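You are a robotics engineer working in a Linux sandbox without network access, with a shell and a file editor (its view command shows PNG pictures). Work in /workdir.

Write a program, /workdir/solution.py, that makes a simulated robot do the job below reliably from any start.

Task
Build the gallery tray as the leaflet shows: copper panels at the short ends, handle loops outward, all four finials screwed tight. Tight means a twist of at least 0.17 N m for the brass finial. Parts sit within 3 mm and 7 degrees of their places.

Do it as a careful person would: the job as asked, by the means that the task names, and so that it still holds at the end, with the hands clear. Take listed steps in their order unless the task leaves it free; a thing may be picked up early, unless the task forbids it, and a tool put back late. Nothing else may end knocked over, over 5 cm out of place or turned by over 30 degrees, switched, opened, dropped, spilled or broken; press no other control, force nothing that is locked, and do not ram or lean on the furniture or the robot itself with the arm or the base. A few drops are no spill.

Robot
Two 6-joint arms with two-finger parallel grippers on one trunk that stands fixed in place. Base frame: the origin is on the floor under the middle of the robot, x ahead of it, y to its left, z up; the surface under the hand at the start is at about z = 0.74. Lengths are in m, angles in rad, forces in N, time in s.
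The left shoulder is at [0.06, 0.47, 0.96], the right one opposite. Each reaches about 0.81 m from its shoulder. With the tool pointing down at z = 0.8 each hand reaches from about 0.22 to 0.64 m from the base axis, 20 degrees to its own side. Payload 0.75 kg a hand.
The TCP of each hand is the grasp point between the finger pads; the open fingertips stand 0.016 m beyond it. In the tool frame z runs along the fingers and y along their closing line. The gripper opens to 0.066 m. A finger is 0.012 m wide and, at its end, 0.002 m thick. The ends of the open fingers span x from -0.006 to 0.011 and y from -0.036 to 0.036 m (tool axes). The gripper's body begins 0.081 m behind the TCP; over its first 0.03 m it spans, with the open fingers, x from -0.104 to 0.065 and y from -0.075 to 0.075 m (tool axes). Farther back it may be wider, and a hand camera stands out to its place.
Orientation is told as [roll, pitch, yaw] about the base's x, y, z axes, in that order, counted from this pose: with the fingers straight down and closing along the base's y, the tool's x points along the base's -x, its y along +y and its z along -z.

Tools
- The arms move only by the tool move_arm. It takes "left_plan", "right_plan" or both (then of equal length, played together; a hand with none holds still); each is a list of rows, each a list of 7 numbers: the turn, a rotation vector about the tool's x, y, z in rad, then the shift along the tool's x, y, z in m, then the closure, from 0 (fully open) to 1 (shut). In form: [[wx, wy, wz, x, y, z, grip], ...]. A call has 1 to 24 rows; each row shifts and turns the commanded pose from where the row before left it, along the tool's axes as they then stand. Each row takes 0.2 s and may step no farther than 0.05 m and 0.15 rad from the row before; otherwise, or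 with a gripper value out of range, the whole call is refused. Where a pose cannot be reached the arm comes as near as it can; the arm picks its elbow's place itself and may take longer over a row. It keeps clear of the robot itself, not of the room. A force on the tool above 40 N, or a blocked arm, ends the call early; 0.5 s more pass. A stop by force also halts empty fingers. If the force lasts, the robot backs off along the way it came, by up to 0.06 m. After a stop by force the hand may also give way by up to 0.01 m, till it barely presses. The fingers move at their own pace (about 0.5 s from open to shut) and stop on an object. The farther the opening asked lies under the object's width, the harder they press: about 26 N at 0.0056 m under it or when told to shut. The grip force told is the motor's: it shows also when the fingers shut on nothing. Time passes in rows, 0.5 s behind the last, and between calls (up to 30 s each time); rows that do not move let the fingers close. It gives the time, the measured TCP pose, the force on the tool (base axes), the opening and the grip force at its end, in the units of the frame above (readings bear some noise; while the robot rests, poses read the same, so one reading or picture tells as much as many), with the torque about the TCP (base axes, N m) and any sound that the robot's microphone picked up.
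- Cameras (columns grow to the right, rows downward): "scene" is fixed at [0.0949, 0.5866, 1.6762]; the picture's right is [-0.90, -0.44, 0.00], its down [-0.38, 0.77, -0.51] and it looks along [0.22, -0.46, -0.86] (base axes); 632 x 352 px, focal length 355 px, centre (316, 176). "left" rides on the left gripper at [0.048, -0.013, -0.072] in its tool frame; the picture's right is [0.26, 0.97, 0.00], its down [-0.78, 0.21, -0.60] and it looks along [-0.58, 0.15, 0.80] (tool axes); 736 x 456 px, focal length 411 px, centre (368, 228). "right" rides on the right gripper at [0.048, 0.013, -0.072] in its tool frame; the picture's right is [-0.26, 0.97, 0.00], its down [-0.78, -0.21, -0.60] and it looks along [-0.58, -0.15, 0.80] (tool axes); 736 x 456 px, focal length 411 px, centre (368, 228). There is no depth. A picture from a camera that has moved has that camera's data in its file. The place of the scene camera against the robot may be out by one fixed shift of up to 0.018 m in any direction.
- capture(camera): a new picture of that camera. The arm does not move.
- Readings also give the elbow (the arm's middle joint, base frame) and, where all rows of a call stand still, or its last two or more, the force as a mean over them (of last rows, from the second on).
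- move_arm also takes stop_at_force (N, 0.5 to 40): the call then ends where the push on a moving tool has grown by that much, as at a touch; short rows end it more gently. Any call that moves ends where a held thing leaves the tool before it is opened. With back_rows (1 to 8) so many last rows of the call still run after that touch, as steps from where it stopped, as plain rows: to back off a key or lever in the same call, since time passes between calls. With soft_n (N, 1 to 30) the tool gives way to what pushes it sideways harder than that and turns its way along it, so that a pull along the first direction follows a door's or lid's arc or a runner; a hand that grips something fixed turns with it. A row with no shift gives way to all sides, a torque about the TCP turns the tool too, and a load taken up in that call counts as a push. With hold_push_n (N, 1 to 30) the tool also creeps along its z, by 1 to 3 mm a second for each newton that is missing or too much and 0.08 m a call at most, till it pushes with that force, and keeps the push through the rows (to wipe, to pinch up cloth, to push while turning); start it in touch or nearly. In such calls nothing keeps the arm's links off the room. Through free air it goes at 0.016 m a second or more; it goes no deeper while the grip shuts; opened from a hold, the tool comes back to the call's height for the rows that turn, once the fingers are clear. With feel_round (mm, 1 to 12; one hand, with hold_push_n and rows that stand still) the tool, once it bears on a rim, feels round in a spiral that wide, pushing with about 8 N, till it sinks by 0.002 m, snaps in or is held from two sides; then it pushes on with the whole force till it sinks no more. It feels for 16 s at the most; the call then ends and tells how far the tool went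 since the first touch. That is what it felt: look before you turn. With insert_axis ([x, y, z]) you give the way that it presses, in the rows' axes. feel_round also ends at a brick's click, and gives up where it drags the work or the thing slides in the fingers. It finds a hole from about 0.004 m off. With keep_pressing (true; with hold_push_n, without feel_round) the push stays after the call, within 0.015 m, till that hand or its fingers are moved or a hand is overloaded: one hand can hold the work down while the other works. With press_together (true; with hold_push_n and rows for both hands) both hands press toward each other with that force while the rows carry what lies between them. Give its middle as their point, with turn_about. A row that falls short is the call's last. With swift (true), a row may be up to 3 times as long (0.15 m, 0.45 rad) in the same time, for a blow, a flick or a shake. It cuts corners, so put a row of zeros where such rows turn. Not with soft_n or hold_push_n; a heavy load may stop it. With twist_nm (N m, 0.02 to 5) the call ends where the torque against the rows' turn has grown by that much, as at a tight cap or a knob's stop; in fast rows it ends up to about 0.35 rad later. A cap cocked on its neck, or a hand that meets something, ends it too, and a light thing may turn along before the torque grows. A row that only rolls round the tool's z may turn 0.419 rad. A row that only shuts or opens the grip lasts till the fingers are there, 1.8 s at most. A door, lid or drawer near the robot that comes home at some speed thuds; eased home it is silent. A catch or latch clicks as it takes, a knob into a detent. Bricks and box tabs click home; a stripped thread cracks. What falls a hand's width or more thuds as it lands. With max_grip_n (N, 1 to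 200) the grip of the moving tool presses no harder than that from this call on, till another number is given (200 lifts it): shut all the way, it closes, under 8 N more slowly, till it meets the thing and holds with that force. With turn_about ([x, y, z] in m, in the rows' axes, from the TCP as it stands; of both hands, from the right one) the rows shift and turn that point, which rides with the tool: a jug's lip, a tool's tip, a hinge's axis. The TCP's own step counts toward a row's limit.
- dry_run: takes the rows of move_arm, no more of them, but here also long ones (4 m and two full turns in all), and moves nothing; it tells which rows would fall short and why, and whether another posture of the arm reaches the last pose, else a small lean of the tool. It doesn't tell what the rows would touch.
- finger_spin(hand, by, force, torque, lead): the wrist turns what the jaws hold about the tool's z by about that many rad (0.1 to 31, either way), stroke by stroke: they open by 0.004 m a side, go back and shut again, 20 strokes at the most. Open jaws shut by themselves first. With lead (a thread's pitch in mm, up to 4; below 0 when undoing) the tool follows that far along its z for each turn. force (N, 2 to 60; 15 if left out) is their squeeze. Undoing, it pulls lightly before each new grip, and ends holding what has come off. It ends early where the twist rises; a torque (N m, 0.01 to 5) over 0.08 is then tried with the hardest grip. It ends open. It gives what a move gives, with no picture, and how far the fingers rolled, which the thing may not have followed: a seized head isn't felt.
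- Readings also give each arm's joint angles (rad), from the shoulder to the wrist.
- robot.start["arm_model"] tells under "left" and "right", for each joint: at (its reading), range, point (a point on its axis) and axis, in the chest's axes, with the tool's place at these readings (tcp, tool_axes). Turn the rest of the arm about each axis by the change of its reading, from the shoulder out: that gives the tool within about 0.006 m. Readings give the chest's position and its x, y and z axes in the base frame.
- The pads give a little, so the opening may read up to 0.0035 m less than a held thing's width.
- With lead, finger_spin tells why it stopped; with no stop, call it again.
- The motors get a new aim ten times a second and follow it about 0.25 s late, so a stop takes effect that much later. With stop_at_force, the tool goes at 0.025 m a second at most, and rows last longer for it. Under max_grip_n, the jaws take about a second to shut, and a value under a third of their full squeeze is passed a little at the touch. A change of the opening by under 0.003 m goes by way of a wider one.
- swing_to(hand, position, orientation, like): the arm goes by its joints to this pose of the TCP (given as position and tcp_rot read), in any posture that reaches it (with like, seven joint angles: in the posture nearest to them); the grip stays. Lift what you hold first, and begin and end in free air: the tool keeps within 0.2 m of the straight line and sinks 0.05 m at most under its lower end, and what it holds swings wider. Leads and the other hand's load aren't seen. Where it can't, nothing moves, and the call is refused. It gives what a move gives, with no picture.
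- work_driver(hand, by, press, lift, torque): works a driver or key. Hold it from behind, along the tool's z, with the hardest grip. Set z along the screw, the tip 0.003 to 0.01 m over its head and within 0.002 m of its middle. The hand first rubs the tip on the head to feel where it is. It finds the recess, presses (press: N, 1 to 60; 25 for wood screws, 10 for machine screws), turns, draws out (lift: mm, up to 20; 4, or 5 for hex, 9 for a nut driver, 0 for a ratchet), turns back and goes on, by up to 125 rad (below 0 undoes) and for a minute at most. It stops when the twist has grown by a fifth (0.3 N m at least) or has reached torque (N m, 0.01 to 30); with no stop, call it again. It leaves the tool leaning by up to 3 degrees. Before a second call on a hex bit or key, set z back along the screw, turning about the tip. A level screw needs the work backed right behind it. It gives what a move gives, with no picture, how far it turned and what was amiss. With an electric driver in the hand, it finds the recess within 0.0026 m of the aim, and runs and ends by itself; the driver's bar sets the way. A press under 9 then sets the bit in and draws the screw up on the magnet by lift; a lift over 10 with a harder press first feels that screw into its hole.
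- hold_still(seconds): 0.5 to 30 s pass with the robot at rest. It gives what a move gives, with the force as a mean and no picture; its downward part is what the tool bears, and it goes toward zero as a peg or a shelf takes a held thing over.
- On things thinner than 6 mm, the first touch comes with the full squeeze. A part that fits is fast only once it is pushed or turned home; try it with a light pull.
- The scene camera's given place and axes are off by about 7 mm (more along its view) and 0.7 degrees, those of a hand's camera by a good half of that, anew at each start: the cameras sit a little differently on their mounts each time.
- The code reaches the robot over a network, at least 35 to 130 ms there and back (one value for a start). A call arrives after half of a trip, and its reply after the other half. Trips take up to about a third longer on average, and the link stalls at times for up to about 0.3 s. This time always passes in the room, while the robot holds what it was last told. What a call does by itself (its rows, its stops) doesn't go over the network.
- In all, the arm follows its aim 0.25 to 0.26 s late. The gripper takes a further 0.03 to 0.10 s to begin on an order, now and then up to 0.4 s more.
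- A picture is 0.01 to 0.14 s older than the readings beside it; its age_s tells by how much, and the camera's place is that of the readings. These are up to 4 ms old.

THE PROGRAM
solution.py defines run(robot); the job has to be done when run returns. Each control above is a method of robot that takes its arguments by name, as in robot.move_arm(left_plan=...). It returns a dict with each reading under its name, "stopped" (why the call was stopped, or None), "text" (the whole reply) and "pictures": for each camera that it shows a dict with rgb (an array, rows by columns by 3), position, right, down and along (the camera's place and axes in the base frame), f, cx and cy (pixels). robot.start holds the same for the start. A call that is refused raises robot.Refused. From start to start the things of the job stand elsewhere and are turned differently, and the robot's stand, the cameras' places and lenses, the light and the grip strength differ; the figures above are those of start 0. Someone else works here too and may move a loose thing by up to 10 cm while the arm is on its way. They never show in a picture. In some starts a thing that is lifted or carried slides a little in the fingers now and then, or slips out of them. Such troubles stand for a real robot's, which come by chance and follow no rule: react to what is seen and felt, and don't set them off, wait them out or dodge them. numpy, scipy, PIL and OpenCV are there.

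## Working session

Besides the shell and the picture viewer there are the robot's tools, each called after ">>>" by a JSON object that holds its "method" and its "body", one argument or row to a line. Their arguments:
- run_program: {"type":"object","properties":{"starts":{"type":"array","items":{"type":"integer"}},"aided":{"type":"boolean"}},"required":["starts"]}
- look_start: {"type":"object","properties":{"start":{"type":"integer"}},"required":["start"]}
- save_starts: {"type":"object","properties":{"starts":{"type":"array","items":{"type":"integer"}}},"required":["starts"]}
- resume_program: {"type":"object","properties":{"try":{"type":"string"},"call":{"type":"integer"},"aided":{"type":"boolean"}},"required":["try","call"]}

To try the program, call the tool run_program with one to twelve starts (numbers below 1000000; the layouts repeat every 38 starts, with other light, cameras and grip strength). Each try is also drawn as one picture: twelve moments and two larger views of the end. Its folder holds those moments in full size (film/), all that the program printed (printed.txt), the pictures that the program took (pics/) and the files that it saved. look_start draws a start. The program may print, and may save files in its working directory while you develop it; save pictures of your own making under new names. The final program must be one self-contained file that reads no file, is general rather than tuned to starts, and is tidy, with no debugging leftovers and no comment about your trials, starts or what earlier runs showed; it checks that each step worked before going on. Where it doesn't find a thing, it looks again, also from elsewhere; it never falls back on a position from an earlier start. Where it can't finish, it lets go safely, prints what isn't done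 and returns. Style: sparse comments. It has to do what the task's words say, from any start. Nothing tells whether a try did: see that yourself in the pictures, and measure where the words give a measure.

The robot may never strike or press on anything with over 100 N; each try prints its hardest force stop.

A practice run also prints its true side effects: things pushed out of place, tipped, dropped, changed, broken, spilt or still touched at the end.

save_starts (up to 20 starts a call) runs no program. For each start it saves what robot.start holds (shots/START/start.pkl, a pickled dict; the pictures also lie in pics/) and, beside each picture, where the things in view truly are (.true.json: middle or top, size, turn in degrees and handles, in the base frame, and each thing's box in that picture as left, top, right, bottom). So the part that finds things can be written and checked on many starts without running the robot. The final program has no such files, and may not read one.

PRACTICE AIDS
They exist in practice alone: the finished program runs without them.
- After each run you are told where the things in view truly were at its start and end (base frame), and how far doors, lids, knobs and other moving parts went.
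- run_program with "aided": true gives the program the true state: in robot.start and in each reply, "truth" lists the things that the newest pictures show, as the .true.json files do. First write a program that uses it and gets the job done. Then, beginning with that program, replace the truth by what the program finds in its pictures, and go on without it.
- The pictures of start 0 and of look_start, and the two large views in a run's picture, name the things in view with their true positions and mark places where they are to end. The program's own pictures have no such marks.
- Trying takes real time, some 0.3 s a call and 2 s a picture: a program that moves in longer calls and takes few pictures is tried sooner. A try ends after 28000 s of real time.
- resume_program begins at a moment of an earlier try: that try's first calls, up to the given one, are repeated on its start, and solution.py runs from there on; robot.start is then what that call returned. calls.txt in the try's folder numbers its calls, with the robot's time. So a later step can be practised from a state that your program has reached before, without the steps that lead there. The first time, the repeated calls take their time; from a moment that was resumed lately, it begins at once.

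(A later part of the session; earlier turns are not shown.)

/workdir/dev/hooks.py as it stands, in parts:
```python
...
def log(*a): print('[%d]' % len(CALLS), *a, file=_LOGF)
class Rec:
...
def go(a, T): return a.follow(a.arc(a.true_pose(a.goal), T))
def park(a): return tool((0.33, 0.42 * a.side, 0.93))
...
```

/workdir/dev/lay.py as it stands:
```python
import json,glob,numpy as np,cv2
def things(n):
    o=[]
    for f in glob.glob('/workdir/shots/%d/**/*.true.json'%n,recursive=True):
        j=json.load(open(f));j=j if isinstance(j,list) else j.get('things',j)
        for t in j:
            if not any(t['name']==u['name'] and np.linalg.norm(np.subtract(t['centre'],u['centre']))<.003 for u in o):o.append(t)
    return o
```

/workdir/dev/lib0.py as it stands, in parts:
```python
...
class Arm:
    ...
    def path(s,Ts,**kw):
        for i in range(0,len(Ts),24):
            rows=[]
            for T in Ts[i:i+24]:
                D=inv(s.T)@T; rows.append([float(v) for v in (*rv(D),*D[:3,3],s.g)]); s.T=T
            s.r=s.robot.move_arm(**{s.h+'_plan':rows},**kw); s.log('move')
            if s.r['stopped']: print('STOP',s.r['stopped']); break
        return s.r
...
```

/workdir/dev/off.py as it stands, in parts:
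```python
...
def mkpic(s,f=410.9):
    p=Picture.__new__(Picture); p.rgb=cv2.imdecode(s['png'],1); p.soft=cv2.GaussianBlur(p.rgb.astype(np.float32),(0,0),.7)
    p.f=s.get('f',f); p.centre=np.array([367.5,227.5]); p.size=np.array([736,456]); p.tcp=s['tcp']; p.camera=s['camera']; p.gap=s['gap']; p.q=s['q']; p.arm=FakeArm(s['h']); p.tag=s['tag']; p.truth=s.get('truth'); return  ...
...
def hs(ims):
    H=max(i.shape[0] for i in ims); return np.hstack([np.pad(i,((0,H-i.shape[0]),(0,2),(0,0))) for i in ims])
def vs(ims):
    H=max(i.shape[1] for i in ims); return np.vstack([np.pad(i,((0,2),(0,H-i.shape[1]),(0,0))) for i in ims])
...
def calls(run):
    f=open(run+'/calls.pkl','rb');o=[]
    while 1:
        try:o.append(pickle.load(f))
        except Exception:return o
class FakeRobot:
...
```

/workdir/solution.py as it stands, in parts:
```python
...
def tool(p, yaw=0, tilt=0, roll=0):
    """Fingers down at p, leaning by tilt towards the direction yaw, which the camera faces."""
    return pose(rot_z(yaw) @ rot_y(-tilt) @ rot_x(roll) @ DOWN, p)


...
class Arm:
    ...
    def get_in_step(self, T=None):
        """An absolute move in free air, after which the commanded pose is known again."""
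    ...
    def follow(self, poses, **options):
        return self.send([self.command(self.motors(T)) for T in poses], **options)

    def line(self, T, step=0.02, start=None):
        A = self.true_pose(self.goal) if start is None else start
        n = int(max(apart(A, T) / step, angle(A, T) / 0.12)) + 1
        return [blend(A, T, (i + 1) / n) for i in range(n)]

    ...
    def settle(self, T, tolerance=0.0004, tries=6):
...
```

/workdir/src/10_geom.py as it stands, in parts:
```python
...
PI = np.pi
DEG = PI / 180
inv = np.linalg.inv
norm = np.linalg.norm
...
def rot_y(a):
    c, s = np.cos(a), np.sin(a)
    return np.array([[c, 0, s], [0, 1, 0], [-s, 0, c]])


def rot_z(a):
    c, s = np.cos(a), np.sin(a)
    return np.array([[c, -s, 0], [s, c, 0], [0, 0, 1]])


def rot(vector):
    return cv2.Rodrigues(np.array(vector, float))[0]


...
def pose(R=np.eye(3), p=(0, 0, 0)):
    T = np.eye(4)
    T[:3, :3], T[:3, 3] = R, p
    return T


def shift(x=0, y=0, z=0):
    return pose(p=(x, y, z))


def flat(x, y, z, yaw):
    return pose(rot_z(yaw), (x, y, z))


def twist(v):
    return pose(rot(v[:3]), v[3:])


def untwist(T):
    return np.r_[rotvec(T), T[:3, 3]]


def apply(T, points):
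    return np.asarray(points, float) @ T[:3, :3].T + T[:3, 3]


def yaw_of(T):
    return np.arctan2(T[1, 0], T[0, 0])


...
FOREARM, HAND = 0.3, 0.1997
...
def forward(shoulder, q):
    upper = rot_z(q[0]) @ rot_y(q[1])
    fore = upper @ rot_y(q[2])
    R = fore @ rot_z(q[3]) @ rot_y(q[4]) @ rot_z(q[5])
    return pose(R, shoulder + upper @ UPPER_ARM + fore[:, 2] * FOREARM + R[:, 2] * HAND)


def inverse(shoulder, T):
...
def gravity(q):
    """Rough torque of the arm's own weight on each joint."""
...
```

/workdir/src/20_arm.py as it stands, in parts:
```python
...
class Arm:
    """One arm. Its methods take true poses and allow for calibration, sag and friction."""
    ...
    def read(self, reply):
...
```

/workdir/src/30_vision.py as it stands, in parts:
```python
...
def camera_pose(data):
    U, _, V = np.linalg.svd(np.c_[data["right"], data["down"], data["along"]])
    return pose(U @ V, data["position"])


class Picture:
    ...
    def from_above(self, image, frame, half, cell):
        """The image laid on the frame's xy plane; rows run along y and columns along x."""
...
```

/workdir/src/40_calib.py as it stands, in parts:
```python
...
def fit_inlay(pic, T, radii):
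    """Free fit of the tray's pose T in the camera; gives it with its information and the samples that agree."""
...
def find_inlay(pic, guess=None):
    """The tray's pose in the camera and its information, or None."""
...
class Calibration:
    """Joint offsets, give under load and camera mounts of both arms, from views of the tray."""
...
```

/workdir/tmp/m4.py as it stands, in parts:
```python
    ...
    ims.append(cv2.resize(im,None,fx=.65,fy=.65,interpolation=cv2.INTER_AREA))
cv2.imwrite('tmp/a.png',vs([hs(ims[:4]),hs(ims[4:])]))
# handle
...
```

```bash
cd /workdir; export OMP_NUM_THREADS=1; cat > dev/cal4.py <<'E'
exec(open('dev/off.py').read())
from scipy.optimize import least_squares
np.set_printoptions(precision=1)
def data(run):
    fn='tmp/%s.cal'%run
    if os.path.exists(fn): return pickle.load(open(fn,'rb'))
    V=[];M={}
    if run[:3]=='006':
        LOG=pickle.load(open(f'runs/{run}/log.pkl','rb'));F=pickle.load(open(f'runs/{run}/fit.pkl','rb'))
        st=pickle.load(open('shots/%s/start.pkl'%run[9:],'rb'));A={h:Arm(FakeRobot(st),h) for h in('left','right')}
        for i,T,H,W in F:
            e=LOG[i];a=A[e['h']];a.read(e['r']);p=Picture(e['pic'],a);T,H,n=fit_inlay(p,T,(3,2,1.5,1.5))
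            if n>250: V.append((a.name,a.q,T,H,inverse(a.shoulder,e['cmd'])-a.q,p.camera@T))
    else:
        C=calls('runs/'+run);A={h:Arm(FakeRobot(C[0]),h) for h in('left','right')};W=pickle.load(open(f'runs/{run}/cal.pkl','rb'))[0]
        for s in pickle.load(open(f'runs/{run}/shots.pkl','rb')):
            p=mkpic(s);T,H,n=fit_inlay(p,inv(p.camera)@W,(6,4,3,2,1.5,1.5))
            if n>200: V.append((s['h'],s['q'],T,H,np.zeros(6),p.camera@T))
    o=V,{h:(a.shoulder,a.mount) for h,a in A.items()};pickle.dump(o,open(fn,'wb'));return o
def fit(V,sh,M,extra):
    Q=np.array([v[1] for v in V]);G=np.array([gravity(q) for q in Q]);Lg=np.array([v[4] for v in V])
    Wt=[np.linalg.cholesky(inv(.1*inv(v[3])+Calibration.NOISE)).T for v in V];W0=flat(*V[0][5][:2,3],.75,yaw_of(V[0][5]));Ti=[inv(v[2]) for v in V]
    def res(x,raw=0):
        W=shift(*x[18:21])@W0@flat(0,0,0,x[21]);y=x[22:];q=Q+x[:6]+x[6:12]*G;E=M@twist(x[12:18])
        if extra=='sign':q=q+y*np.tanh(G/.03)
        if extra=='sign2':q=q+y*np.tanh(G/.3)
        if extra=='lag':q=q+y*Lg*100
        if extra=='gear':q=q+y*(Q-Q.mean(0))
        if extra=='base':W=shift(*sh)@twist(y)@shift(*-sh)@W
        if extra=='flange':E=twist(y)@E
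        r=[]
        for qq,w,t in zip(q,Wt,Ti):
            T=forward(sh,qq)
            if extra=='link':U=rot_z(qq[0])@rot_y(qq[1]);T[:3,3]+=U@y[:3]+U@rot_y(qq[2])@y[3:]
            m=untwist(inv(T@E)@W@t)
            if extra=='f':m[5]+=y[0]*inv(t)[2,3]
            r.append(m if raw else w@m)
        if raw:return np.array(r)
        return np.r_[np.ravel(r),x[:18]/Calibration.SPREAD,x[20]/.003,y/.03]
    r=least_squares(res,np.zeros(28),x_scale=.01,max_nfev=6);return 2*r.cost,r.x,res(r.x,1)
if __name__=='__main__':
  for run in sys.argv[1:]:
    V,A=data(run)
    for h in A:
        v=[u for u in V if u[0]==h];R={e:fit(v,*A[h],e) for e in('','sign','sign2','lag','gear','base','flange','link','f')};b=min(R,key=lambda e:R[e][0])
        print(run,h,len(v),{e:round(R[e][0]) for e in R},b,R[b][1][22:]*1e3,'rms',R[''][2].std(0)*1e3)
E
time python3 dev/cal4.py 006_start3 006_start6 006_start9 006_start24 008_start0 008_start3 009_start3 009_start6
```

```text
006_start3 left 45 {'': 114, 'sign': 110, 'sign2': 113, 'lag': 112, 'gear': 107, 'base': 75, 'flange': 107, 'link': 103, 'f': 114} base [-3.1 -5.4  0.  -0.   0.   0. ] rms [0.6 0.8 0.5 0.2 0.2 0.1]
006_start3 right 47 {'': 380, 'sign': 375, 'sign2': 380, 'lag': 366, 'gear': 360, 'base': 62, 'flange': 377, 'link': 297, 'f': 378} base [  2.6 -10.7   0.   -0.   -0.    0.4] rms [1.1 0.9 0.7 0.2 0.5 0.2]
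006_start6 left 37 {'': 67, 'sign': 67, 'sign2': 65, 'lag': 65, 'gear': 59, 'base': 64, 'flange': 65, 'link': 63, 'f': 67} gear [-1.3  0.7  0.9 -2.6  1.1  0.1] rms [0.5 0.4 0.5 0.1 0.1 0.1]
006_start6 right 47 {'': 1355, 'sign': 1295, 'sign2': 1348, 'lag': 1303, 'gear': 1277, 'base': 76, 'flange': 1354, 'link': 1162, 'f': 1299} base [ -0.7 -16.1  14.5   3.8  -2.2   1.1] rms [1.9 2.  0.9 0.6 0.8 0.5]
006_start9 left 47 {'': 391, 'sign': 390, 'sign2': 391, 'lag': 359, 'gear': 371, 'base': 73, 'flange': 388, 'link': 327, 'f': 389} base [ 2.  -8.5 -0.  -0.  -0.   0.6] rms [1.2 1.4 0.6 0.4 0.4 0.3]
006_start9 right 47 {'': 452, 'sign': 444, 'sign2': 449, 'lag': 445, 'gear': 422, 'base': 89, 'flange': 447, 'link': 388, 'f': 450} base [-2.3 -7.6 -0.  -0.   0.   0.2] rms [1.  1.4 0.8 0.4 0.4 0.3]
006_start24 left 47 {'': 85, 'sign': 83, 'sign2': 85, 'lag': 81, 'gear': 84, 'base': 72, 'flange': 72, 'link': 81, 'f': 85} base [  0.1   1.6 -15.7   2.8   2.1  -0.9] rms [0.6 0.4 0.4 0.1 0.2 0.1]
006_start24 right 47 {'': 101, 'sign': 100, 'sign2': 100, 'lag': 96, 'gear': 91, 'base': 84, 'flange': 99, 'link': 93, 'f': 95} base [ 4.9 -4.3 -0.  -0.  -0.   0.3] rms [0.6 0.6 0.5 0.1 0.1 0.1]
008_start0 left 6 {'': 59, 'sign': 58, 'sign2': 55, 'lag': 59, 'gear': 55, 'base': 15, 'flange': 54, 'link': 46, 'f': 59} base [ 0.9  7.7  0.   0.  -0.   0.1] rms [0.8 1.3 1.  0.3 0.6 0.2]
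008_start0 right 9 {'': 171, 'sign': 169, 'sign2': 169, 'lag': 171, 'gear': 126, 'base': 72, 'flange': 168, 'link': 96, 'f': 145} base [-3.9 -7.2  0.  -0.   0.   1. ] rms [1.2 2.3 1.3 1.  0.6 1. ]Traceback (most recent call last):
  File "/workdir/dev/cal4.py", line 45, in <module>
    v=[u for u in V if u[0]==h];R={e:fit(v,*A[h],e) for e in('','sign','sign2','lag','gear','base','flange','link','f')};b=min(R,key=lambda e:R[e][0])
                                     ~~~^^^^^^^^^^^
  File "/workdir/dev/cal4.py", line 22, in fit
    Wt=[np.linalg.cholesky(inv(.1*inv(v[3])+Calibration.NOISE)).T for v in V];W0=flat(*V[0][5][:2,3],.75,yaw_of(V[0][5]));Ti=[inv(v[2]) for v in V]
                                                                                       ~^^^
IndexError: list index out of range

real	0m59.019s
user	0m56.406s
sys	0m0.669s
```

```bash
cd /workdir; export OMP_NUM_THREADS=1; python3 - <<'E'
s=open('dev/cal4.py').read()
s=s.replace("y=x[22:];q=","y=x[25:];q=").replace("np.zeros(28)","np.zeros(31)").replace("y/.03]","x[22:]/.03]")
s=s.replace("        if extra=='base':W=shift(*sh)@twist(y)@shift(*-sh)@W\n","        if extra!='j3only':W=shift(*sh)@pose(rot([x[22],x[23],0]))@shift(*-sh)@W\n")
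s=s.replace("            if extra=='link'","""            if extra[:2]=='j3':U=pose(rot_z(qq[0])@rot_y(qq[1]),sh);T=U@twist(y)@inv(U)@T
            if extra=='j2':U=pose(rot_z(qq[0]),sh);T=U@twist(y)@inv(U)@T
            if extra=='link'""")
s=s.replace("'sign','sign2','lag','gear','base','flange','link','f'","'j3only','j3','j2','sign','lag','gear','link','f'")
s=s.replace("T,H,n=fit_inlay(p,inv(p.camera)@W,(6,4,3,2,1.5,1.5))","r=find_inlay(p,W) if p.tag in('cal','mid') else None\n            if r is None: continue\n            T,H=r;n=300\n            if (p.camera@T)[1,0]<0:T=T@flat(0,0,0,PI)")
s=s.replace("b,R[b][1][22:]*1e3,'rms'","'tilt',R[''][1][22:24]*1e3,'z',round(R[''][1][20]*1e3,1),'give',R[''][1][7:11]*1e3,'rms'")
open('dev/cal4.py','w').write(s)
E
rm tmp/008*.cal; python3 -c "
import pickle;print(pickle.load(open('shots/0/start.pkl','rb'))['arm_model']['right'])"
python3 dev/cal4.py 006_start3 006_start6  008_start0 008_start3 > tmp/o1 & python3 dev/cal4.py 006_start9 006_start24 009_start3 009_start6 > tmp/o2; wait; cat tmp/o1 tmp/o2
```

```text
{'at': [0.94265, 0.45693, 0.0, 1.24599, -0.0007, 1.45683, 0.93759], 'range': [[-3.05433, 3.05433], [-1.81514, 1.22173], [0.0, 0.0], [0.03491, 3.10669], [-3.05433, 3.05433], [-1.8326, 2.19911], [-3.05433, 3.05433]], 'point': [[0.06, -0.47, -0.0481], [0.06, -0.47, 0.0], [0.06, -0.47, 0.0], [0.1692, -0.3197, 0.243], [0.2857, -0.1592, 0.2166], [0.3439, -0.079, 0.2034], [0.3429, -0.0806, 0.0987]], 'axis': [[0.0, 0.0, 1.0], [-0.8091, 0.5876, 0.0], [0.0, 0.0, 0.0], [-0.8091, 0.5876, 0.0], [0.5825, 0.8021, -0.1317], [-0.8092, 0.5875, -0.0007], [-0.0101, -0.0151, -0.9998]], 'slides': [False, False, False, False, False, False, False], 'tcp': [0.342, -0.082, 0.0037], 'tool_axes': [[-0.9999, -0.0043, 0.0094], [-0.0045, 0.9999, -0.015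], [-0.0093, -0.0151, -0.9998]]}
006_start3 left 45 {'': 75, 'j3only': 98, 'j3': 73, 'j2': 71, 'sign': 70, 'lag': 73, 'gear': 73, 'link': 74, 'f': 75} tilt [-3.1 -5.4] z 0.0 give [-0.1 -0.1 -2.2  0.4] rms [0.5 0.5 0.5 0.1 0.1 0.1]
006_start3 right 47 {'': 62, 'j3only': 280, 'j3': 59, 'j2': 59, 'sign': 60, 'lag': 60, 'gear': 59, 'link': 59, 'f': 60} tilt [  2.5 -10.7] z 0.4 give [ 0.   0.1 -1.9 -0. ] rms [0.5 0.4 0.4 0.1 0.1 0.1]
006_start6 left 37 {'': 64, 'j3only': 62, 'j3': 55, 'j2': 60, 'sign': 64, 'lag': 62, 'gear': 53, 'link': 57, 'f': 64} tilt [-2.1 -0.7] z 1.2 give [ 0.2 -0.4  6.1 -0.3] rms [0.5 0.4 0.5 0.1 0.1 0.1]
006_start6 right 47 {'': 78, 'j3only': 942, 'j3': 73, 'j2': 70, 'sign': 74, 'lag': 73, 'gear': 69, 'link': 75, 'f': 77} tilt [ -1.  -15.9] z 1.0 give [ 0.2  0.1 -2.4 -0.9] rms [0.4 0.5 0.5 0.1 0.1 0.1]
008_start0 left 8 {'': 18, 'j3only': 51, 'j3': 17, 'j2': 17, 'sign': 17, 'lag': 18, 'gear': 16, 'link': 17, 'f': 17} tilt [0.6 7.2] z -0.0 give [ 0.2  0.2 -1.4  2.3] rms [0.4 0.5 0.5 0.2 0.1 0.1]
008_start0 right 8 {'': 29, 'j3only': 66, 'j3': 22, 'j2': 23, 'sign': 28, 'lag': 29, 'gear': 24, 'link': 24, 'f': 28} tilt [-11.   -0.7] z -0.4 give [ 0.1  0.   3.6 -2.9] rms [0.4 0.7 0.7 0.1 0.1 0.2]
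008_start3 left 8 {'': 37, 'j3only': 47, 'j3': 35, 'j2': 36, 'sign': 33, 'lag': 37, 'gear': 31, 'link': 36, 'f': 37} tilt [-0.  -3.2] z 0.9 give [ 0.2  0.4 -2.6 -0.1] rms [1.4 0.8 0.7 0.2 0.2 0.1]
008_start3 right 8 {'': 44, 'j3only': 102, 'j3': 40, 'j2': 42, 'sign': 35, 'lag': 44, 'gear': 30, 'link': 41, 'f': 43} tilt [ 2.4 -9.5] z 0.5 give [ 0.1 -0.1 -8.  -3.1] rms [1.1 0.8 0.5 0.1 0.3 0.2]
006_start9 left 47 {'': 73, 'j3only': 240, 'j3': 70, 'j2': 71, 'sign': 72, 'lag': 66, 'gear': 71, 'link': 70, 'f': 73} tilt [ 2.  -8.5] z 0.6 give [-0.   0.   0.4  0.6] rms [0.5 0.4 0.5 0.1 0.1 0.1]
006_start9 right 47 {'': 89, 'j3only': 335, 'j3': 88, 'j2': 88, 'sign': 86, 'lag': 82, 'gear': 87, 'link': 87, 'f': 88} tilt [-2.3 -7.6] z 0.2 give [-0.  -0.2  0.6 -2.1] rms [0.5 0.5 0.5 0.1 0.1 0.1]
006_start24 left 47 {'': 76, 'j3only': 82, 'j3': 76, 'j2': 69, 'sign': 74, 'lag': 72, 'gear': 74, 'link': 76, 'f': 75} tilt [-0.   1.5] z -0.9 give [-0.1 -0.3 -0.9  0.2] rms [0.5 0.4 0.4 0.1 0.1 0.1]
006_start24 right 47 {'': 84, 'j3only': 98, 'j3': 80, 'j2': 81, 'sign': 83, 'lag': 80, 'gear': 78, 'link': 80, 'f': 81} tilt [ 4.9 -4.3] z 0.3 give [ 0.  -0.6 -1.8 -1.3] rms [0.5 0.5 0.5 0.1 0.1 0.1]
009_start3 left 10 {'': 58, 'j3only': 67, 'j3': 54, 'j2': 54, 'sign': 49, 'lag': 58, 'gear': 46, 'link': 46, 'f': 55} tilt [-0.3 -4.2] z -0.3 give [-0.1  0.8 -3.9 -0.7] rms [1.  1.  0.6 0.2 0.2 0.2]
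009_start3 right 8 {'': 18, 'j3only': 69, 'j3': 14, 'j2': 15, 'sign': 15, 'lag': 18, 'gear': 15, 'link': 15, 'f': 17} tilt [-2.2 -7.1] z 0.4 give [ 0.1  0.  -1.1 -2.4] rms [0.7 0.8 0.3 0.2 0.1 0.1]
009_start6 left 8 {'': 45, 'j3only': 51, 'j3': 41, 'j2': 50, 'sign': 43, 'lag': 45, 'gear': 42, 'link': 41, 'f': 45} tilt [-3.3  0. ] z 1.2 give [ 0.1 -0.2  1.   0.3] rms [0.7 0.8 0.7 0.2 0.4 0.1]
009_start6 right 8 {'': 32, 'j3only': 286, 'j3': 29, 'j2': 27, 'sign': 30, 'lag': 32, 'gear': 27, 'link': 28, 'f': 31} tilt [ -5.7 -14. ] z 1.6 give [-0.2  0.2 -3.9 -3. ] rms [0.8 0.6 0.7 0.2 0.1 0.2]
```

```bash
cd /workdir; export OMP_NUM_THREADS=1; cat > tmp/m5.py <<'E'
exec(open('dev/off.py').read())
C=calls('runs/009_start6');A={h:Arm(FakeRobot(C[0]),h) for h in('left','right')}
for k,kw,r in C[1:40]:
    if k=='capture':
        h=kw['camera'];p=r['pictures'][h];print(h,untwist(inv(A[h].reading)@camera_pose(p)@inv(A[h].mount))*1e3,p.get('age_s'),p['f'])
    else:
        for a in A.values():a.read(r)
print(p,r.keys(),r['text'][:300]);print({k:v for k,v in C[2][2].items() if k[:4]=='left'})
print({(pickle.load(open('shots/%d/start.pkl'%i,'rb'))['pictures'][h]['f'],h) for i in range(0,38,4) for h in('left','scene')})
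E
python3 tmp/m5.py
```

```text
left [-2.51 -0.35 -0.86  0.62 -0.19 -0.29] 0.034 410.9
left [-2.95 -0.07  0.57  0.38  0.28  0.01] 0.036 410.9
left [-0.65  0.18  0.29  0.26 -0.68 -0.02] 0.025 410.9
left [-2.33 -0.52  0.65  0.94 -0.27 -0.96] 0.034 410.9
left [-0.31  2.05  0.07 -0.41 -1.18  0.24] 0.035 410.9
left [-0.39 -0.36 -0.09  0.28 -0.04 -0.12] 0.043 410.9
left [-3.75 -0.69  0.27  1.21 -0.04  1.11] 0.042 410.9
left [-1.04  0.25 -0.63 -0.01 -0.16 -0.3 ] 0.041 410.9
left [ 0.99  0.04 -0.38 -0.97 -0.33 -0.25] 0.03 410.9
right [-1.57  1.2   0.57 -1.64 -1.71  0.24] 0.048 410.9
right [-0.65  0.49  0.62 -0.95 -1.36  0.67] 0.037 410.9
right [-2.53  1.    0.75 -0.89  0.15 -0.46] 0.033 410.9
right [-2.02 -2.91 -1.69 -0.16 -0.24 -0.35] 0.025 410.9
right [-0.19  0.45  0.95  2.26 -1.71  0.46] 0.029 410.9
right [-0.53 -0.36  1.15 -1.34 -1.62 -0.59] 0.047 410.9
right [-4.08  0.58  2.35 -0.63 -1.18  0.91] 0.029 410.9
right [-2.67  2.33  1.35 -0.92 -3.71 -0.31] 0.031 410.9
right [-1.01  1.02 -0.7   0.43 -3.75  0.12] 0.05 410.9
{'position': array([ 0.46, -0.08,  0.94]), 'right': array([-0.32, -0.91, -0.25]), 'down': array([-0.82,  0.13,  0.56]), 'along': array([-0.48,  0.39, -0.79]), 'f': 410.9, 'cx': 368.0, 'cy': 228.0, 'age_s': 0.05} dict_keys(['stopped', 'text', 'taken', 'truth', 'pictures']) taken
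{'left_position': [0.3299, 0.4195, 0.9307], 'left_tcp_rot': [-0.004, -0.002, 0.002], 'left_ft_force': [1.8, 0.1, 1.0], 'left_torque': [0.01, 0.07, 0.0], 'left_finger_gap': 0.066, 'left_grasp_force': 0.2, 'left_joint angles': [0.183, -0.175, 0.0, 2.213, 0.003, 1.101, 0.183], 'left_elbow': [0.0659, 0.469, 1.266]}
{(359.0, 'scene'), (410.9, 'left'), (312.6, 'scene'), (425.9, 'scene'), (355.4, 'scene'), (483.6, 'scene'), (371.2, 'scene'), (395.6, 'scene')}
```

```bash
cd /workdir; export OMP_NUM_THREADS=1; cat runs/009_start6/pics/005_left.json; echo; sed -n 1,12p runs/009_start6/calls.txt | cut -c1-150; python3 - <<'E'
exec(open('dev/off.py').read())
C=calls('runs/009_start6');print({k:np.array(v).tolist() for k,v in C[4][2]['pictures']['left'].items()})
E
cat > dev/e7.py <<'E'
def run(robot):
    robot=Rec(robot);a=Arm(robot,'left');b=Arm(robot,'right');b.get_in_step(park(b));a.get_in_step(park(a));rng=np.random.default_rng(1)
    def watch(tag,T,n=3):
        o=[(a.tcp-T)[:3,3]*1e3];t=[a.reply['time']]
        for i in range(n): a.read(robot.hold_still(seconds=.5));o.append((a.tcp-T)[:3,3]*1e3);t.append(a.reply['time'])
        log(tag,*[x.round(1) for x in o],np.diff(t)[:1],((a.q-a.goal)*1e3).round(1))
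    for p in ([.36,.13,.87],[.45,.06,.85]):
        T=tool(p,-PI/2);go(a,T);watch('far',T,4)
        for i in range(5):
            T=tool(p+rng.uniform(-.004,.004,3),-PI/2);a.follow(a.line(shift(z=.015)@T,.01)+a.line(T,.005,shift(z=.015)@T));watch('cycle',T,2)
            for k in range(3): a.settle(T,0,1);watch('   settle',T,2)
E
cat src/[1-4]*.py dev/hooks.py dev/e7.py > solution.py
```

```text
{"position": [0.3053, 0.1947, 0.9902], "right": [0.823, 0.5641, -0.068], "down": [0.3971, -0.4855, 0.7789], "along": [0.4064, -0.6679, -0.6235], "f": 410.9, "cx": 368.0, "cy": 228.0, "age_s": 0.034}
1 1.8 s swing_to
2 3.5 s swing_to
3 6.4 s move_arm
4 6.5 s capture
5 8.1 s move_arm
6 8.3 s capture
7 10.9 s move_arm
8 11.1 s capture
9 13.6 s move_arm
10 13.8 s capture
11 17.9 s move_arm
12 18.1 s capture
{'position': [0.3053, 0.1947, 0.9902], 'right': [0.823, 0.5641, -0.068], 'down': [0.3971, -0.4855, 0.7789], 'along': [0.4064, -0.6679, -0.6235], 'f': 410.9, 'cx': 368.0, 'cy': 228.0, 'age_s': 0.034}
```

>>> {"method": "run_program", "body": {
  "starts": [6],
  "aided": true
}}

```text
start 6: the program ran to its end; ended at 154 s after 132 calls; force stops 0; side effects: none; picture: runs/010_start6/film.png
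truly, at the start (base frame, m): oblong tray middle [0.373, 0.003, 0.777], turned -90.0 degrees; grooved post middle [0.235, 0.47, 0.76], turned -168.0 degrees; grooved post middle [0.326, 0.474, 0.76], turned 47.0 degrees; grooved post middle [0.532, 0.29, 0.76], turned -63.0 degrees; grooved post middle [0.51, 0.188, 0.76], turned 120.0 degrees; grooved post middle [0.431, 0.515, 0.76], turned 87.0 degrees; grooved post middle [0.266, 0.202, 0.76], turned -128.0 degrees; brass panel middle [0.43, 0.42, 0.772], turned 2.0 degrees; brass panel middle [0.432, 0.348, 0.772], turned 2.0 degrees; brass panel middle [0.433, 0.312, 0.772], turned 2.0 degrees; brass panel middle [0.435, 0.24, 0.772], turned 2.0 degrees; copper panel middle [0.431, 0.384, 0.772], turned 2.0 degrees; copper panel middle [0.434, 0.276, 0.772], turned 2.0 degrees; wooden rail middle [0.21, 0.08, 0.744], turned -94.0 degrees; wooden rail middle [0.524, 0.02, 0.744], turned -76.0 degrees; loop handle middle [0.26, -0.247, 0.752], turned -148.0 degrees
truly, at the end (base frame, m): oblong tray middle [0.373, 0.003, 0.777], turned -90.0 degrees; grooved post middle [0.235, 0.47, 0.76], turned -168.0 degrees; grooved post middle [0.326, 0.474, 0.76], turned 47.0 degrees; grooved post middle [0.532, 0.29, 0.76], turned -63.0 degrees; grooved post middle [0.51, 0.188, 0.76], turned 120.0 degrees; grooved post middle [0.431, 0.515, 0.76], turned 87.0 degrees; grooved post middle [0.266, 0.202, 0.76], turned -128.0 degrees; brass panel middle [0.43, 0.42, 0.772], turned 2.0 degrees; brass panel middle [0.432, 0.348, 0.772], turned 2.0 degrees; brass panel middle [0.433, 0.312, 0.772], turned 2.0 degrees; brass panel middle [0.435, 0.24, 0.772], turned 2.0 degrees; copper panel middle [0.431, 0.384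, 0.772], turned 2.0 degrees; copper panel middle [0.434, 0.276, 0.772], turned 2.0 degrees; wooden rail middle [0.21, 0.08, 0.744], turned -94.0 degrees; wooden rail middle [0.524, 0.02, 0.744], turned -76.0 degrees; loop handle middle [0.42, -0.38, 0.752], turned -176.0 degrees
```

```bash
cd /workdir; cat runs/010_start6/log.txt
```

```text
[7] far [-0.1 -0.8 -0.4] [ 0.  -1.1 -0.3] [ 0.1 -1.1 -0.5] [ 0.3 -1.4 -0.4] [ 0.3 -1.5 -0.4] [1.2] [-2.1  5.  -6.9  1.   2.4 -6.2]
[10] cycle [-0.5 -0.2 -0.2] [-0.7 -0.  -0.7] [-0.7 -0.  -1.1] [1.1] [-0.4  2.8 -0.5 -1.8  1.7  2.1]
[13]    settle [ 0.3  0.8 -0.7] [ 0.7  0.7 -0. ] [ 0.6  0.8 -0. ] [1.1] [ 1.4 -2.2  3.9  2.3 -4.4 -0.9]
[16]    settle [ 0.6 -0.8  1.9] [ 0.8 -1.1  2. ] [ 0.8 -1.3  2.1] [1.2] [ 0.8 -1.9 -4.6 -3.6  1.  -0.9]
[19]    settle [-0.6 -0.7 -1.1] [-0.8 -0.5 -1.5] [-1.1 -0.2 -1.9] [1.1] [-3.1  6.2 -3.3  2.5  5.4  1.3]
[22] cycle [-0.3  1.  -0.8] [-0.5  1.3 -1.1] [-0.5  1.3 -1.4] [1.2] [-1.5  3.6 -0.7  6.4  5.9  3.1]
[25]    settle [-2.3 -0.  -0.6] [-2.3 -0.  -0.6] [-2.5  0.2 -0.4] [1.2] [-1.7 -4.9  9.8 -5.5 -5.3 -4.4]
[28]    settle [ 0.9 -0.3  1.5] [1.6 0.2 1.1] [ 1.8 -0.   1. ] [1.1] [ 1.4 -1.8 -0.8  4.  -3.8  1.1]
[31]    settle [-0.6  0.5 -1. ] [-0.7  0.4 -0.8] [-0.5  0.2 -0.7] [1.2] [ 0.6  4.1 -4.2 -2.7  7.7  1.6]
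[34] cycle [-0.1 -1.3 -0.9] [-0.6 -0.8 -1.8] [-0.6 -0.7 -2. ] [1.2] [-0.1  7.4 -5.4 -5.   5.   1. ]
[37]    settle [-0.5  0.1  0.2] [-0.4  0.   0.5] [-0.4  0.1  0.5] [1.1] [ 0.2 -2.5  2.2 -1.8 -1.   1.5]
[40]    settle [1.1 0.8 0.7] [ 1.8 -0.3  0.9] [ 1.9 -0.4  0.9] [1.1] [-0.7  0.2 -3.5  8.1 -1.8 -5.6]
[43]    settle [-0.6  0.5  0.1] [-0.9  0.6 -0.1] [-0.9  0.8 -0.4] [1.2] [-0.2  0.7  0.4 -0.4  4.9 -3. ]
[46] cycle [-1.  -0.1 -0.2] [-1.1  0.1 -0.6] [-1.3 -0.1 -0.8] [1.2] [-0.9  1.3  0.7 -3.7  2.3 -2.9]
[49]    settle [-1.   0.1 -1.1] [-0.9  0.2 -1. ] [-0.7  0.1 -0.8] [1.1] [-0.3  1.1  1.  -1.9  0.4  4. ]
[52]    settle [ 0.2  0.6 -0.1] [ 0.5 -0.1  0.6] [ 0.7 -0.4  1.3] [1.1] [-0.4 -1.7 -1.9  2.5  0.2  4. ]
[55]    settle [-0.2 -0.5 -0.1] [-0.1 -0.2 -0.1] [-0.1 -0.1 -0.2] [1.1] [ 1.9 -1.5  3.2 -5.8 -4.8  3. ]
[58] cycle [ 0.4 -0.5  0.2] [ 0.4 -0.5 -0.2] [ 0.2 -0.2 -0.3] [1.2] [ 0.9  2.6 -3.2 -1.8  2.9 -3.1]
[61]    settle [ 0.3  0.2 -0.8] [ 0.3  0.3 -0.7] [ 0.3  0.4 -0.5] [1.1] [ 0.5  1.8 -1.3  1.5  1.8  1.4]
[64]    settle [ 0.6 -0.4  0.5] [ 0.3 -0.1  0.3] [0.3 0.  0.4] [1.2] [ 1.3 -3.5  4.7 -1.8 -7.1  5.6]
[67]    settle [ 1.3 -1.   0.7] [ 1.2 -1.   0.4] [ 1.3 -1.1  0.5] [1.1] [ 0.7  4.8 -9.9 -0.2  6.2 -3.6]
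[72] far [0.1 1.1 3.5] [0.5 1.  3.5] [0.5 1.  3.4] [0.6 0.9 3.5] [0.7 0.8 3.4] [1.2] [ 2.1 -6.9  1.6 -0.4  2.1  0.5]
[75] cycle [-0.3  0.4  1.9] [-0.3  0.3  1.5] [-0.3  0.3  1.3] [1.2] [-0.5  1.3 -7.   1.4 10.3 -1.4]
[78]    settle [-0.5  0.1 -1.2] [-0.9 -0.2 -1.1] [-0.9 -0.2 -0.9] [1.1] [-2.   0.5  2.1  1.8 -0.4 -2.3]
[81]    settle [ 0.1 -0.1 -0.9] [ 1.1 -1.   0.8] [ 1.2 -1.1  1.5] [1.2] [ 0.9 -0.  -4.9 -2.  -2.2  1. ]
[84]    settle [0.1 0.4 1.1] [0.1 0.5 1.1] [0.1 0.5 1.1] [1.1] [ 1.  -0.5 -2.7 -0.8  5.3  0.5]
[87] cycle [0.4 0.5 1.6] [0.4 0.5 1. ] [0.2 0.6 0.6] [1.1] [ 0.5 -2.5  2.6  1.6 -0.5 -8.3]
[90]    settle [ 1.4 -2.   1.8] [ 1.5 -2.3  2. ] [ 1.5 -2.3  2. ] [1.2] [  0.3   4.3 -15.1  -3.6   3.    8. ]
[93]    settle [ 0.   0.5 -2.5] [-0.7  1.1 -3.2] [-0.8  1.2 -3. ] [1.1] [-1.6  2.3  5.9  5.6 -1.5 -4.7]
[96]    settle [-0.2 -1.4  1.4] [-0.3 -1.2  1.8] [-0.1 -1.3  2.3] [1.2] [ 0.1 -2.4 -3.1 -5.3  1.   5.1]
[99] cycle [-1.4  0.5  0.9] [-1.5  0.6 -0.4] [-1.5  0.7 -0.6] [1.2] [ 0.4 -7.  15.3 -4.6 -8.   4.2]
[102]    settle [0.9 0.6 1.9] [1.1 0.5 2. ] [1.3 0.4 2.2] [1.1] [ 0.9  0.6 -8.7  3.5  7.6 -2.7]
[105]    settle [-0.1  0.1  0.6] [-0.3  0.3  0.3] [-0.4  0.4  0.1] [1.2] [ 0.5  0.5 -1.4 -1.6  4.4  4.5]
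[108]    settle [-0.3  0.2  0.7] [-0.1  0.1  1.2] [0.1 0.1 1.4] [1.1] [ 0.9  0.9 -6.6 -2.1  7.6 -3.3]
[111] cycle [0.1 0.2 0.4] [0.1 0.3 0.1] [ 0.1  0.1 -0.5] [1.1] [ 0.6  1.9 -2.1 -0.9  1.8 -2.2]
[114]    settle [-0.5  1.2 -3.6] [-0.9  1.4 -5.7] [-0.8  1.4 -5.5] [1.2] [  0.8   0.   18.6  -0.2 -15.6   4.8]
[117]    settle [ 1.5 -0.3  3.2] [ 1.3 -0.6  3.9] [ 1.5 -0.7  4.4] [1.1] [  0.8  -0.1 -14.4   0.9  10.5  -2.2]
[120]    settle [ 0.3 -0.5  1.1] [ 0.3 -0.5  1.3] [ 0.3 -0.5  1.3] [1.2] [-0.8 -1.  -2.6  1.3  0.9 -0.1]
[123] cycle [-0.3 -0.7  0.8] [-0.6 -0.7  0.3] [-0.6 -0.8  0.2] [1.1] [-1.8 -2.3  3.7  0.1 -4.1  0.8]
[126]    settle [ 0.7 -2.4  2.2] [ 0.7 -2.3  2.4] [ 0.9 -2.4  2.4] [1.2] [ -1.8   8.7 -24.8   0.2  14.4  -5.2]
[129]    settle [-2.2  1.4 -5.9] [-2.2  1.6 -5. ] [-2.2  1.7 -4.7] [1.1] [-1.3  0.  15.7  1.4 -6.2 -5.1]
[132]    settle [ 0.8 -0.1  1.2] [ 0.9 -0.4  1.9] [ 1.1 -0.4  2.5] [1.2] [ 1.4 -0.8 -7.  -1.8  3.8  7.5]
```

```bash
cd /workdir; export OMP_NUM_THREADS=1; cat > tmp/m6.py <<'E'
exec(open('dev/off.py').read());exec(open('dev/lay.py').read())
SH=[np.array([.06,.47,.96]),np.array([.06,-.47,.96])]
def st(T): return min(norm(T[:3,3]-HAND*T[:3,2]-s) for s in SH)
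ims=[]
for n in range(38):
    th=things(n);tr=[t for t in th if 'tray' in t['name']][0];rails=sorted([t for t in th if 'rail' in t['name']],key=lambda t:t['centre'][0]);r=rails[-1];P=flat(*r['centre'][:2],.74,r['yaw']*DEG)
    o=[min(st(P@flat(0,0,0,y)@tool((-off,0,.016),0,t*DEG,ro*DEG)) for y in(0,PI) for t in range(0,tm+1,5) for ro in(-rm,0,rm)) for off,tm,rm in((0,35,0),(.0,45,0),(.04,45,0),(.125,45,0),(0,45,8),(.125,45,8))]
    po=max(min(st(tool((*t['centre'][:2],.78),t['yaw']*DEG+k*PI/2,a*DEG)) for k in range(4) for a in (0,20,35)) for t in th if 'post' in t['name'])
    pa=max(st(tool((*t['centre'][:2],.79))) for t in th if 'panel' in t['name'])
    print(n,tr['centre'][:2],'near',rails[0]['centre'][0],'far',r['centre'][:2],(np.array(o)*1e3).round(),'post',round(po*1e3),'panel',round(pa*1e3),len(th))
    s=pickle.load(open('shots/%d/start.pkl'%n,'rb'))['pictures']['scene'];p=Picture.__new__(Picture);p.f=s['f'];p.centre=np.array([s['cx'],s['cy']])-.5;p.camera=camera_pose(s)
    F=flat(.47,.05,.745,PI/2)@pose(np.diag([-1.,1,-1]));im=np.ascontiguousarray(p.from_above(s['rgb'],F,(.6,.35),.003)[:,:,::-1])
    for t in th:
        c=apply(inv(F)@flat(*t['centre'],t['yaw']*DEG),np.array([(1,1,0),(1,-1,0),(-1,-1,0),(-1,1,0)])*t['size']/2);cv2.polylines(im,[((c[:,:2]+(.6,.35))/.003).round().astype(np.int32)],1,(255,0,255),1)
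    cv2.putText(im,str(n),(3,16),0,.6,(0,0,255),2);ims.append(im)
ims+=[ims[0]*0]*2
cv2.imwrite('tmp/a.png',vs([hs(ims[i:i+5]) for i in range(0,40,5)]))
E
rm tmp/a.png;python3 tmp/m6.py
```

```text
0 [0.436, 0.055] near 0.26 far [0.581, 0.008] [632. 617. 595. 553. 596. 529.] post 458 panel 456 16
1 [0.454, -0.104] near 0.295 far [0.605, -0.065] [632. 625. 613. 583. 599. 562.] post 559 panel 585 16
2 [0.476, 0.031] near 0.326 far [0.648, 0.054] [658. 648. 630. 601. 624. 575.] post 484 panel 492 16
3 [0.362, 0.023] near 0.207 far [0.509, -0.078] [536. 527. 512. 488. 503. 462.] post 357 panel 432 16
4 [0.45, 0.1] near 0.322 far [0.623, 0.038] [630. 614. 590. 544. 594. 521.] post 548 panel 527 16
5 [0.483, 0.003] near 0.315 far [0.611, 0.033] [636. 624. 605. 572. 601. 546.] post 538 panel 573 16
6 [0.373, 0.003] near 0.21 far [0.524, 0.02] [554. 535. 506. 448. 519. 428.] post 433 panel 441 16
7 [0.47, 0.0] near 0.299 far [0.611, -0.059] [629. 619. 603. 578. 595. 551.] post 435 panel 581 16
8 [0.37, 0.05] near 0.222 far [0.523, 0.115] [525. 516. 501. 480. 492. 453.] post 582 panel 420 16
9 [0.364, 0.019] near 0.208 far [0.489, 0.029] [539. 525. 503. 463. 504. 439.] post 492 panel 416 16
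10 [0.449, -0.063] near 0.317 far [0.597, 0.033] [635. 625. 610. 574. 601. 550.] post 531 panel 532 16
11 [0.482, -0.032] near 0.31 far [0.648, -0.067] [633. 618. 593. 547. 598. 524.] post 567 panel 536 16
12 [0.439, -0.052] near 0.292 far [0.586, -0.022] [611. 596. 572. 526. 576. 503.] post 412 panel 499 16
13 [0.42, 0.0] near 0.3 far [0.59, 0.101] [595. 587. 575. 557. 562. 530.] post 487 panel 466 16
14 [0.378, -0.063] near 0.226 far [0.532, 0.044] [567. 555. 535. 502. 532. 477.] post 531 panel 425 16
15 [0.422, 0.063] near 0.29 far [0.575, 0.047] [584. 568. 543. 496. 549. 473.] post 499 panel 464 16
16 [0.4, -0.066] near 0.224 far [0.562, 0.141] [551. 544. 533. 519. 519. 492.] post 402 panel 417 16
17 [0.385, 0.106] near 0.229 far [0.522, 0.064] [562. 554. 541. 508. 529. 488.] post 356 panel 354 16
18 [0.381, -0.106] near 0.234 far [0.513, -0.068] [536. 524. 505. 473. 502. 447.] post 368 panel 533 16
19 [0.389, 0.043] near 0.521 far [0.521, 0.062] [551. 541. 523. 495. 517. 469.] post 427 panel 403 16
20 [0.41, 0.009] near 0.264 far [0.562, 0.023] [603. 591. 571. 537. 569. 512.] post 534 panel 523 16
21 [0.444, 0.017] near 0.3 far [0.599, -0.181] [564. 558. 547. 534. 532. 507.] post 553 panel 503 16
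22 [0.362, 0.109] near 0.22 far [0.507, -0.01] [570. 553. 526. 475. 535. 454.] post 380 panel 382 16
23 [0.438, -0.064] near 0.254 far [0.61, -0.104] [621. 616. 608. 599. 590. 571.] post 518 panel 540 16
24 [0.371, -0.022] near 0.229 far [0.509, -0.018] [557. 542. 518. 473. 522. 450.] post 568 panel 429 16
25 [0.496, 0.055] near 0.354 far [0.647, 0.143] [618. 610. 596. 575. 585. 548.] post 310 panel 498 16
26 [0.354, -0.018] near 0.339 far [0.542, 0.048] [577. 566. 548. 519. 542. 493.] post 362 panel 427 16
27 [0.369, 0.09] near 0.235 far [0.51, 0.027] [564. 552. 533. 498. 529. 475.] post 440 panel 420 16
28 [0.406, 0.01] near 0.266 far [0.591, 0.013] [633. 621. 602. 568. 598. 542.] post 527 panel 493 16
29 [0.418, 0.103] near 0.271 far [0.568, 0.023] [610. 598. 580. 547. 575. 522.] post 464 panel 467 16
30 [0.39, 0.075] near 0.223 far [0.519, 0.124] [517. 509. 495. 475. 484. 448.] post 411 panel 418 16
31 [0.37, 0.116] near 0.213 far [0.539, 0.146] [557. 557. 554. 544. 529. 525.] post 375 panel 408 16
32 [0.384, 0.034] near 0.518 far [0.518, 0.021] [577. 566. 544. 494. 543. 472.] post 428 panel 399 16
33 [0.359, -0.048] near 0.512 far [0.512, -0.047] [564. 556. 542. 487. 531. 467.] post 390 panel 466 16
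34 [0.361, 0.053] near 0.219 far [0.503, 0.063] [523. 508. 485. 443. 488. 419.] post 421 panel 436 16
35 [0.399, -0.006] near 0.266 far [0.575, 0.06] [615. 609. 599. 540. 583. 521.] post 428 panel 475 16
36 [0.386, 0.034] near 0.256 far [0.597, 0.005] [641. 628. 608. 572. 606. 547.] post 572 panel 485 16
37 [0.479, 0.051] near 0.352 far [0.607, 0.046] [635. 626. 610. 586. 601. 560.] post 547 panel 522 16
```

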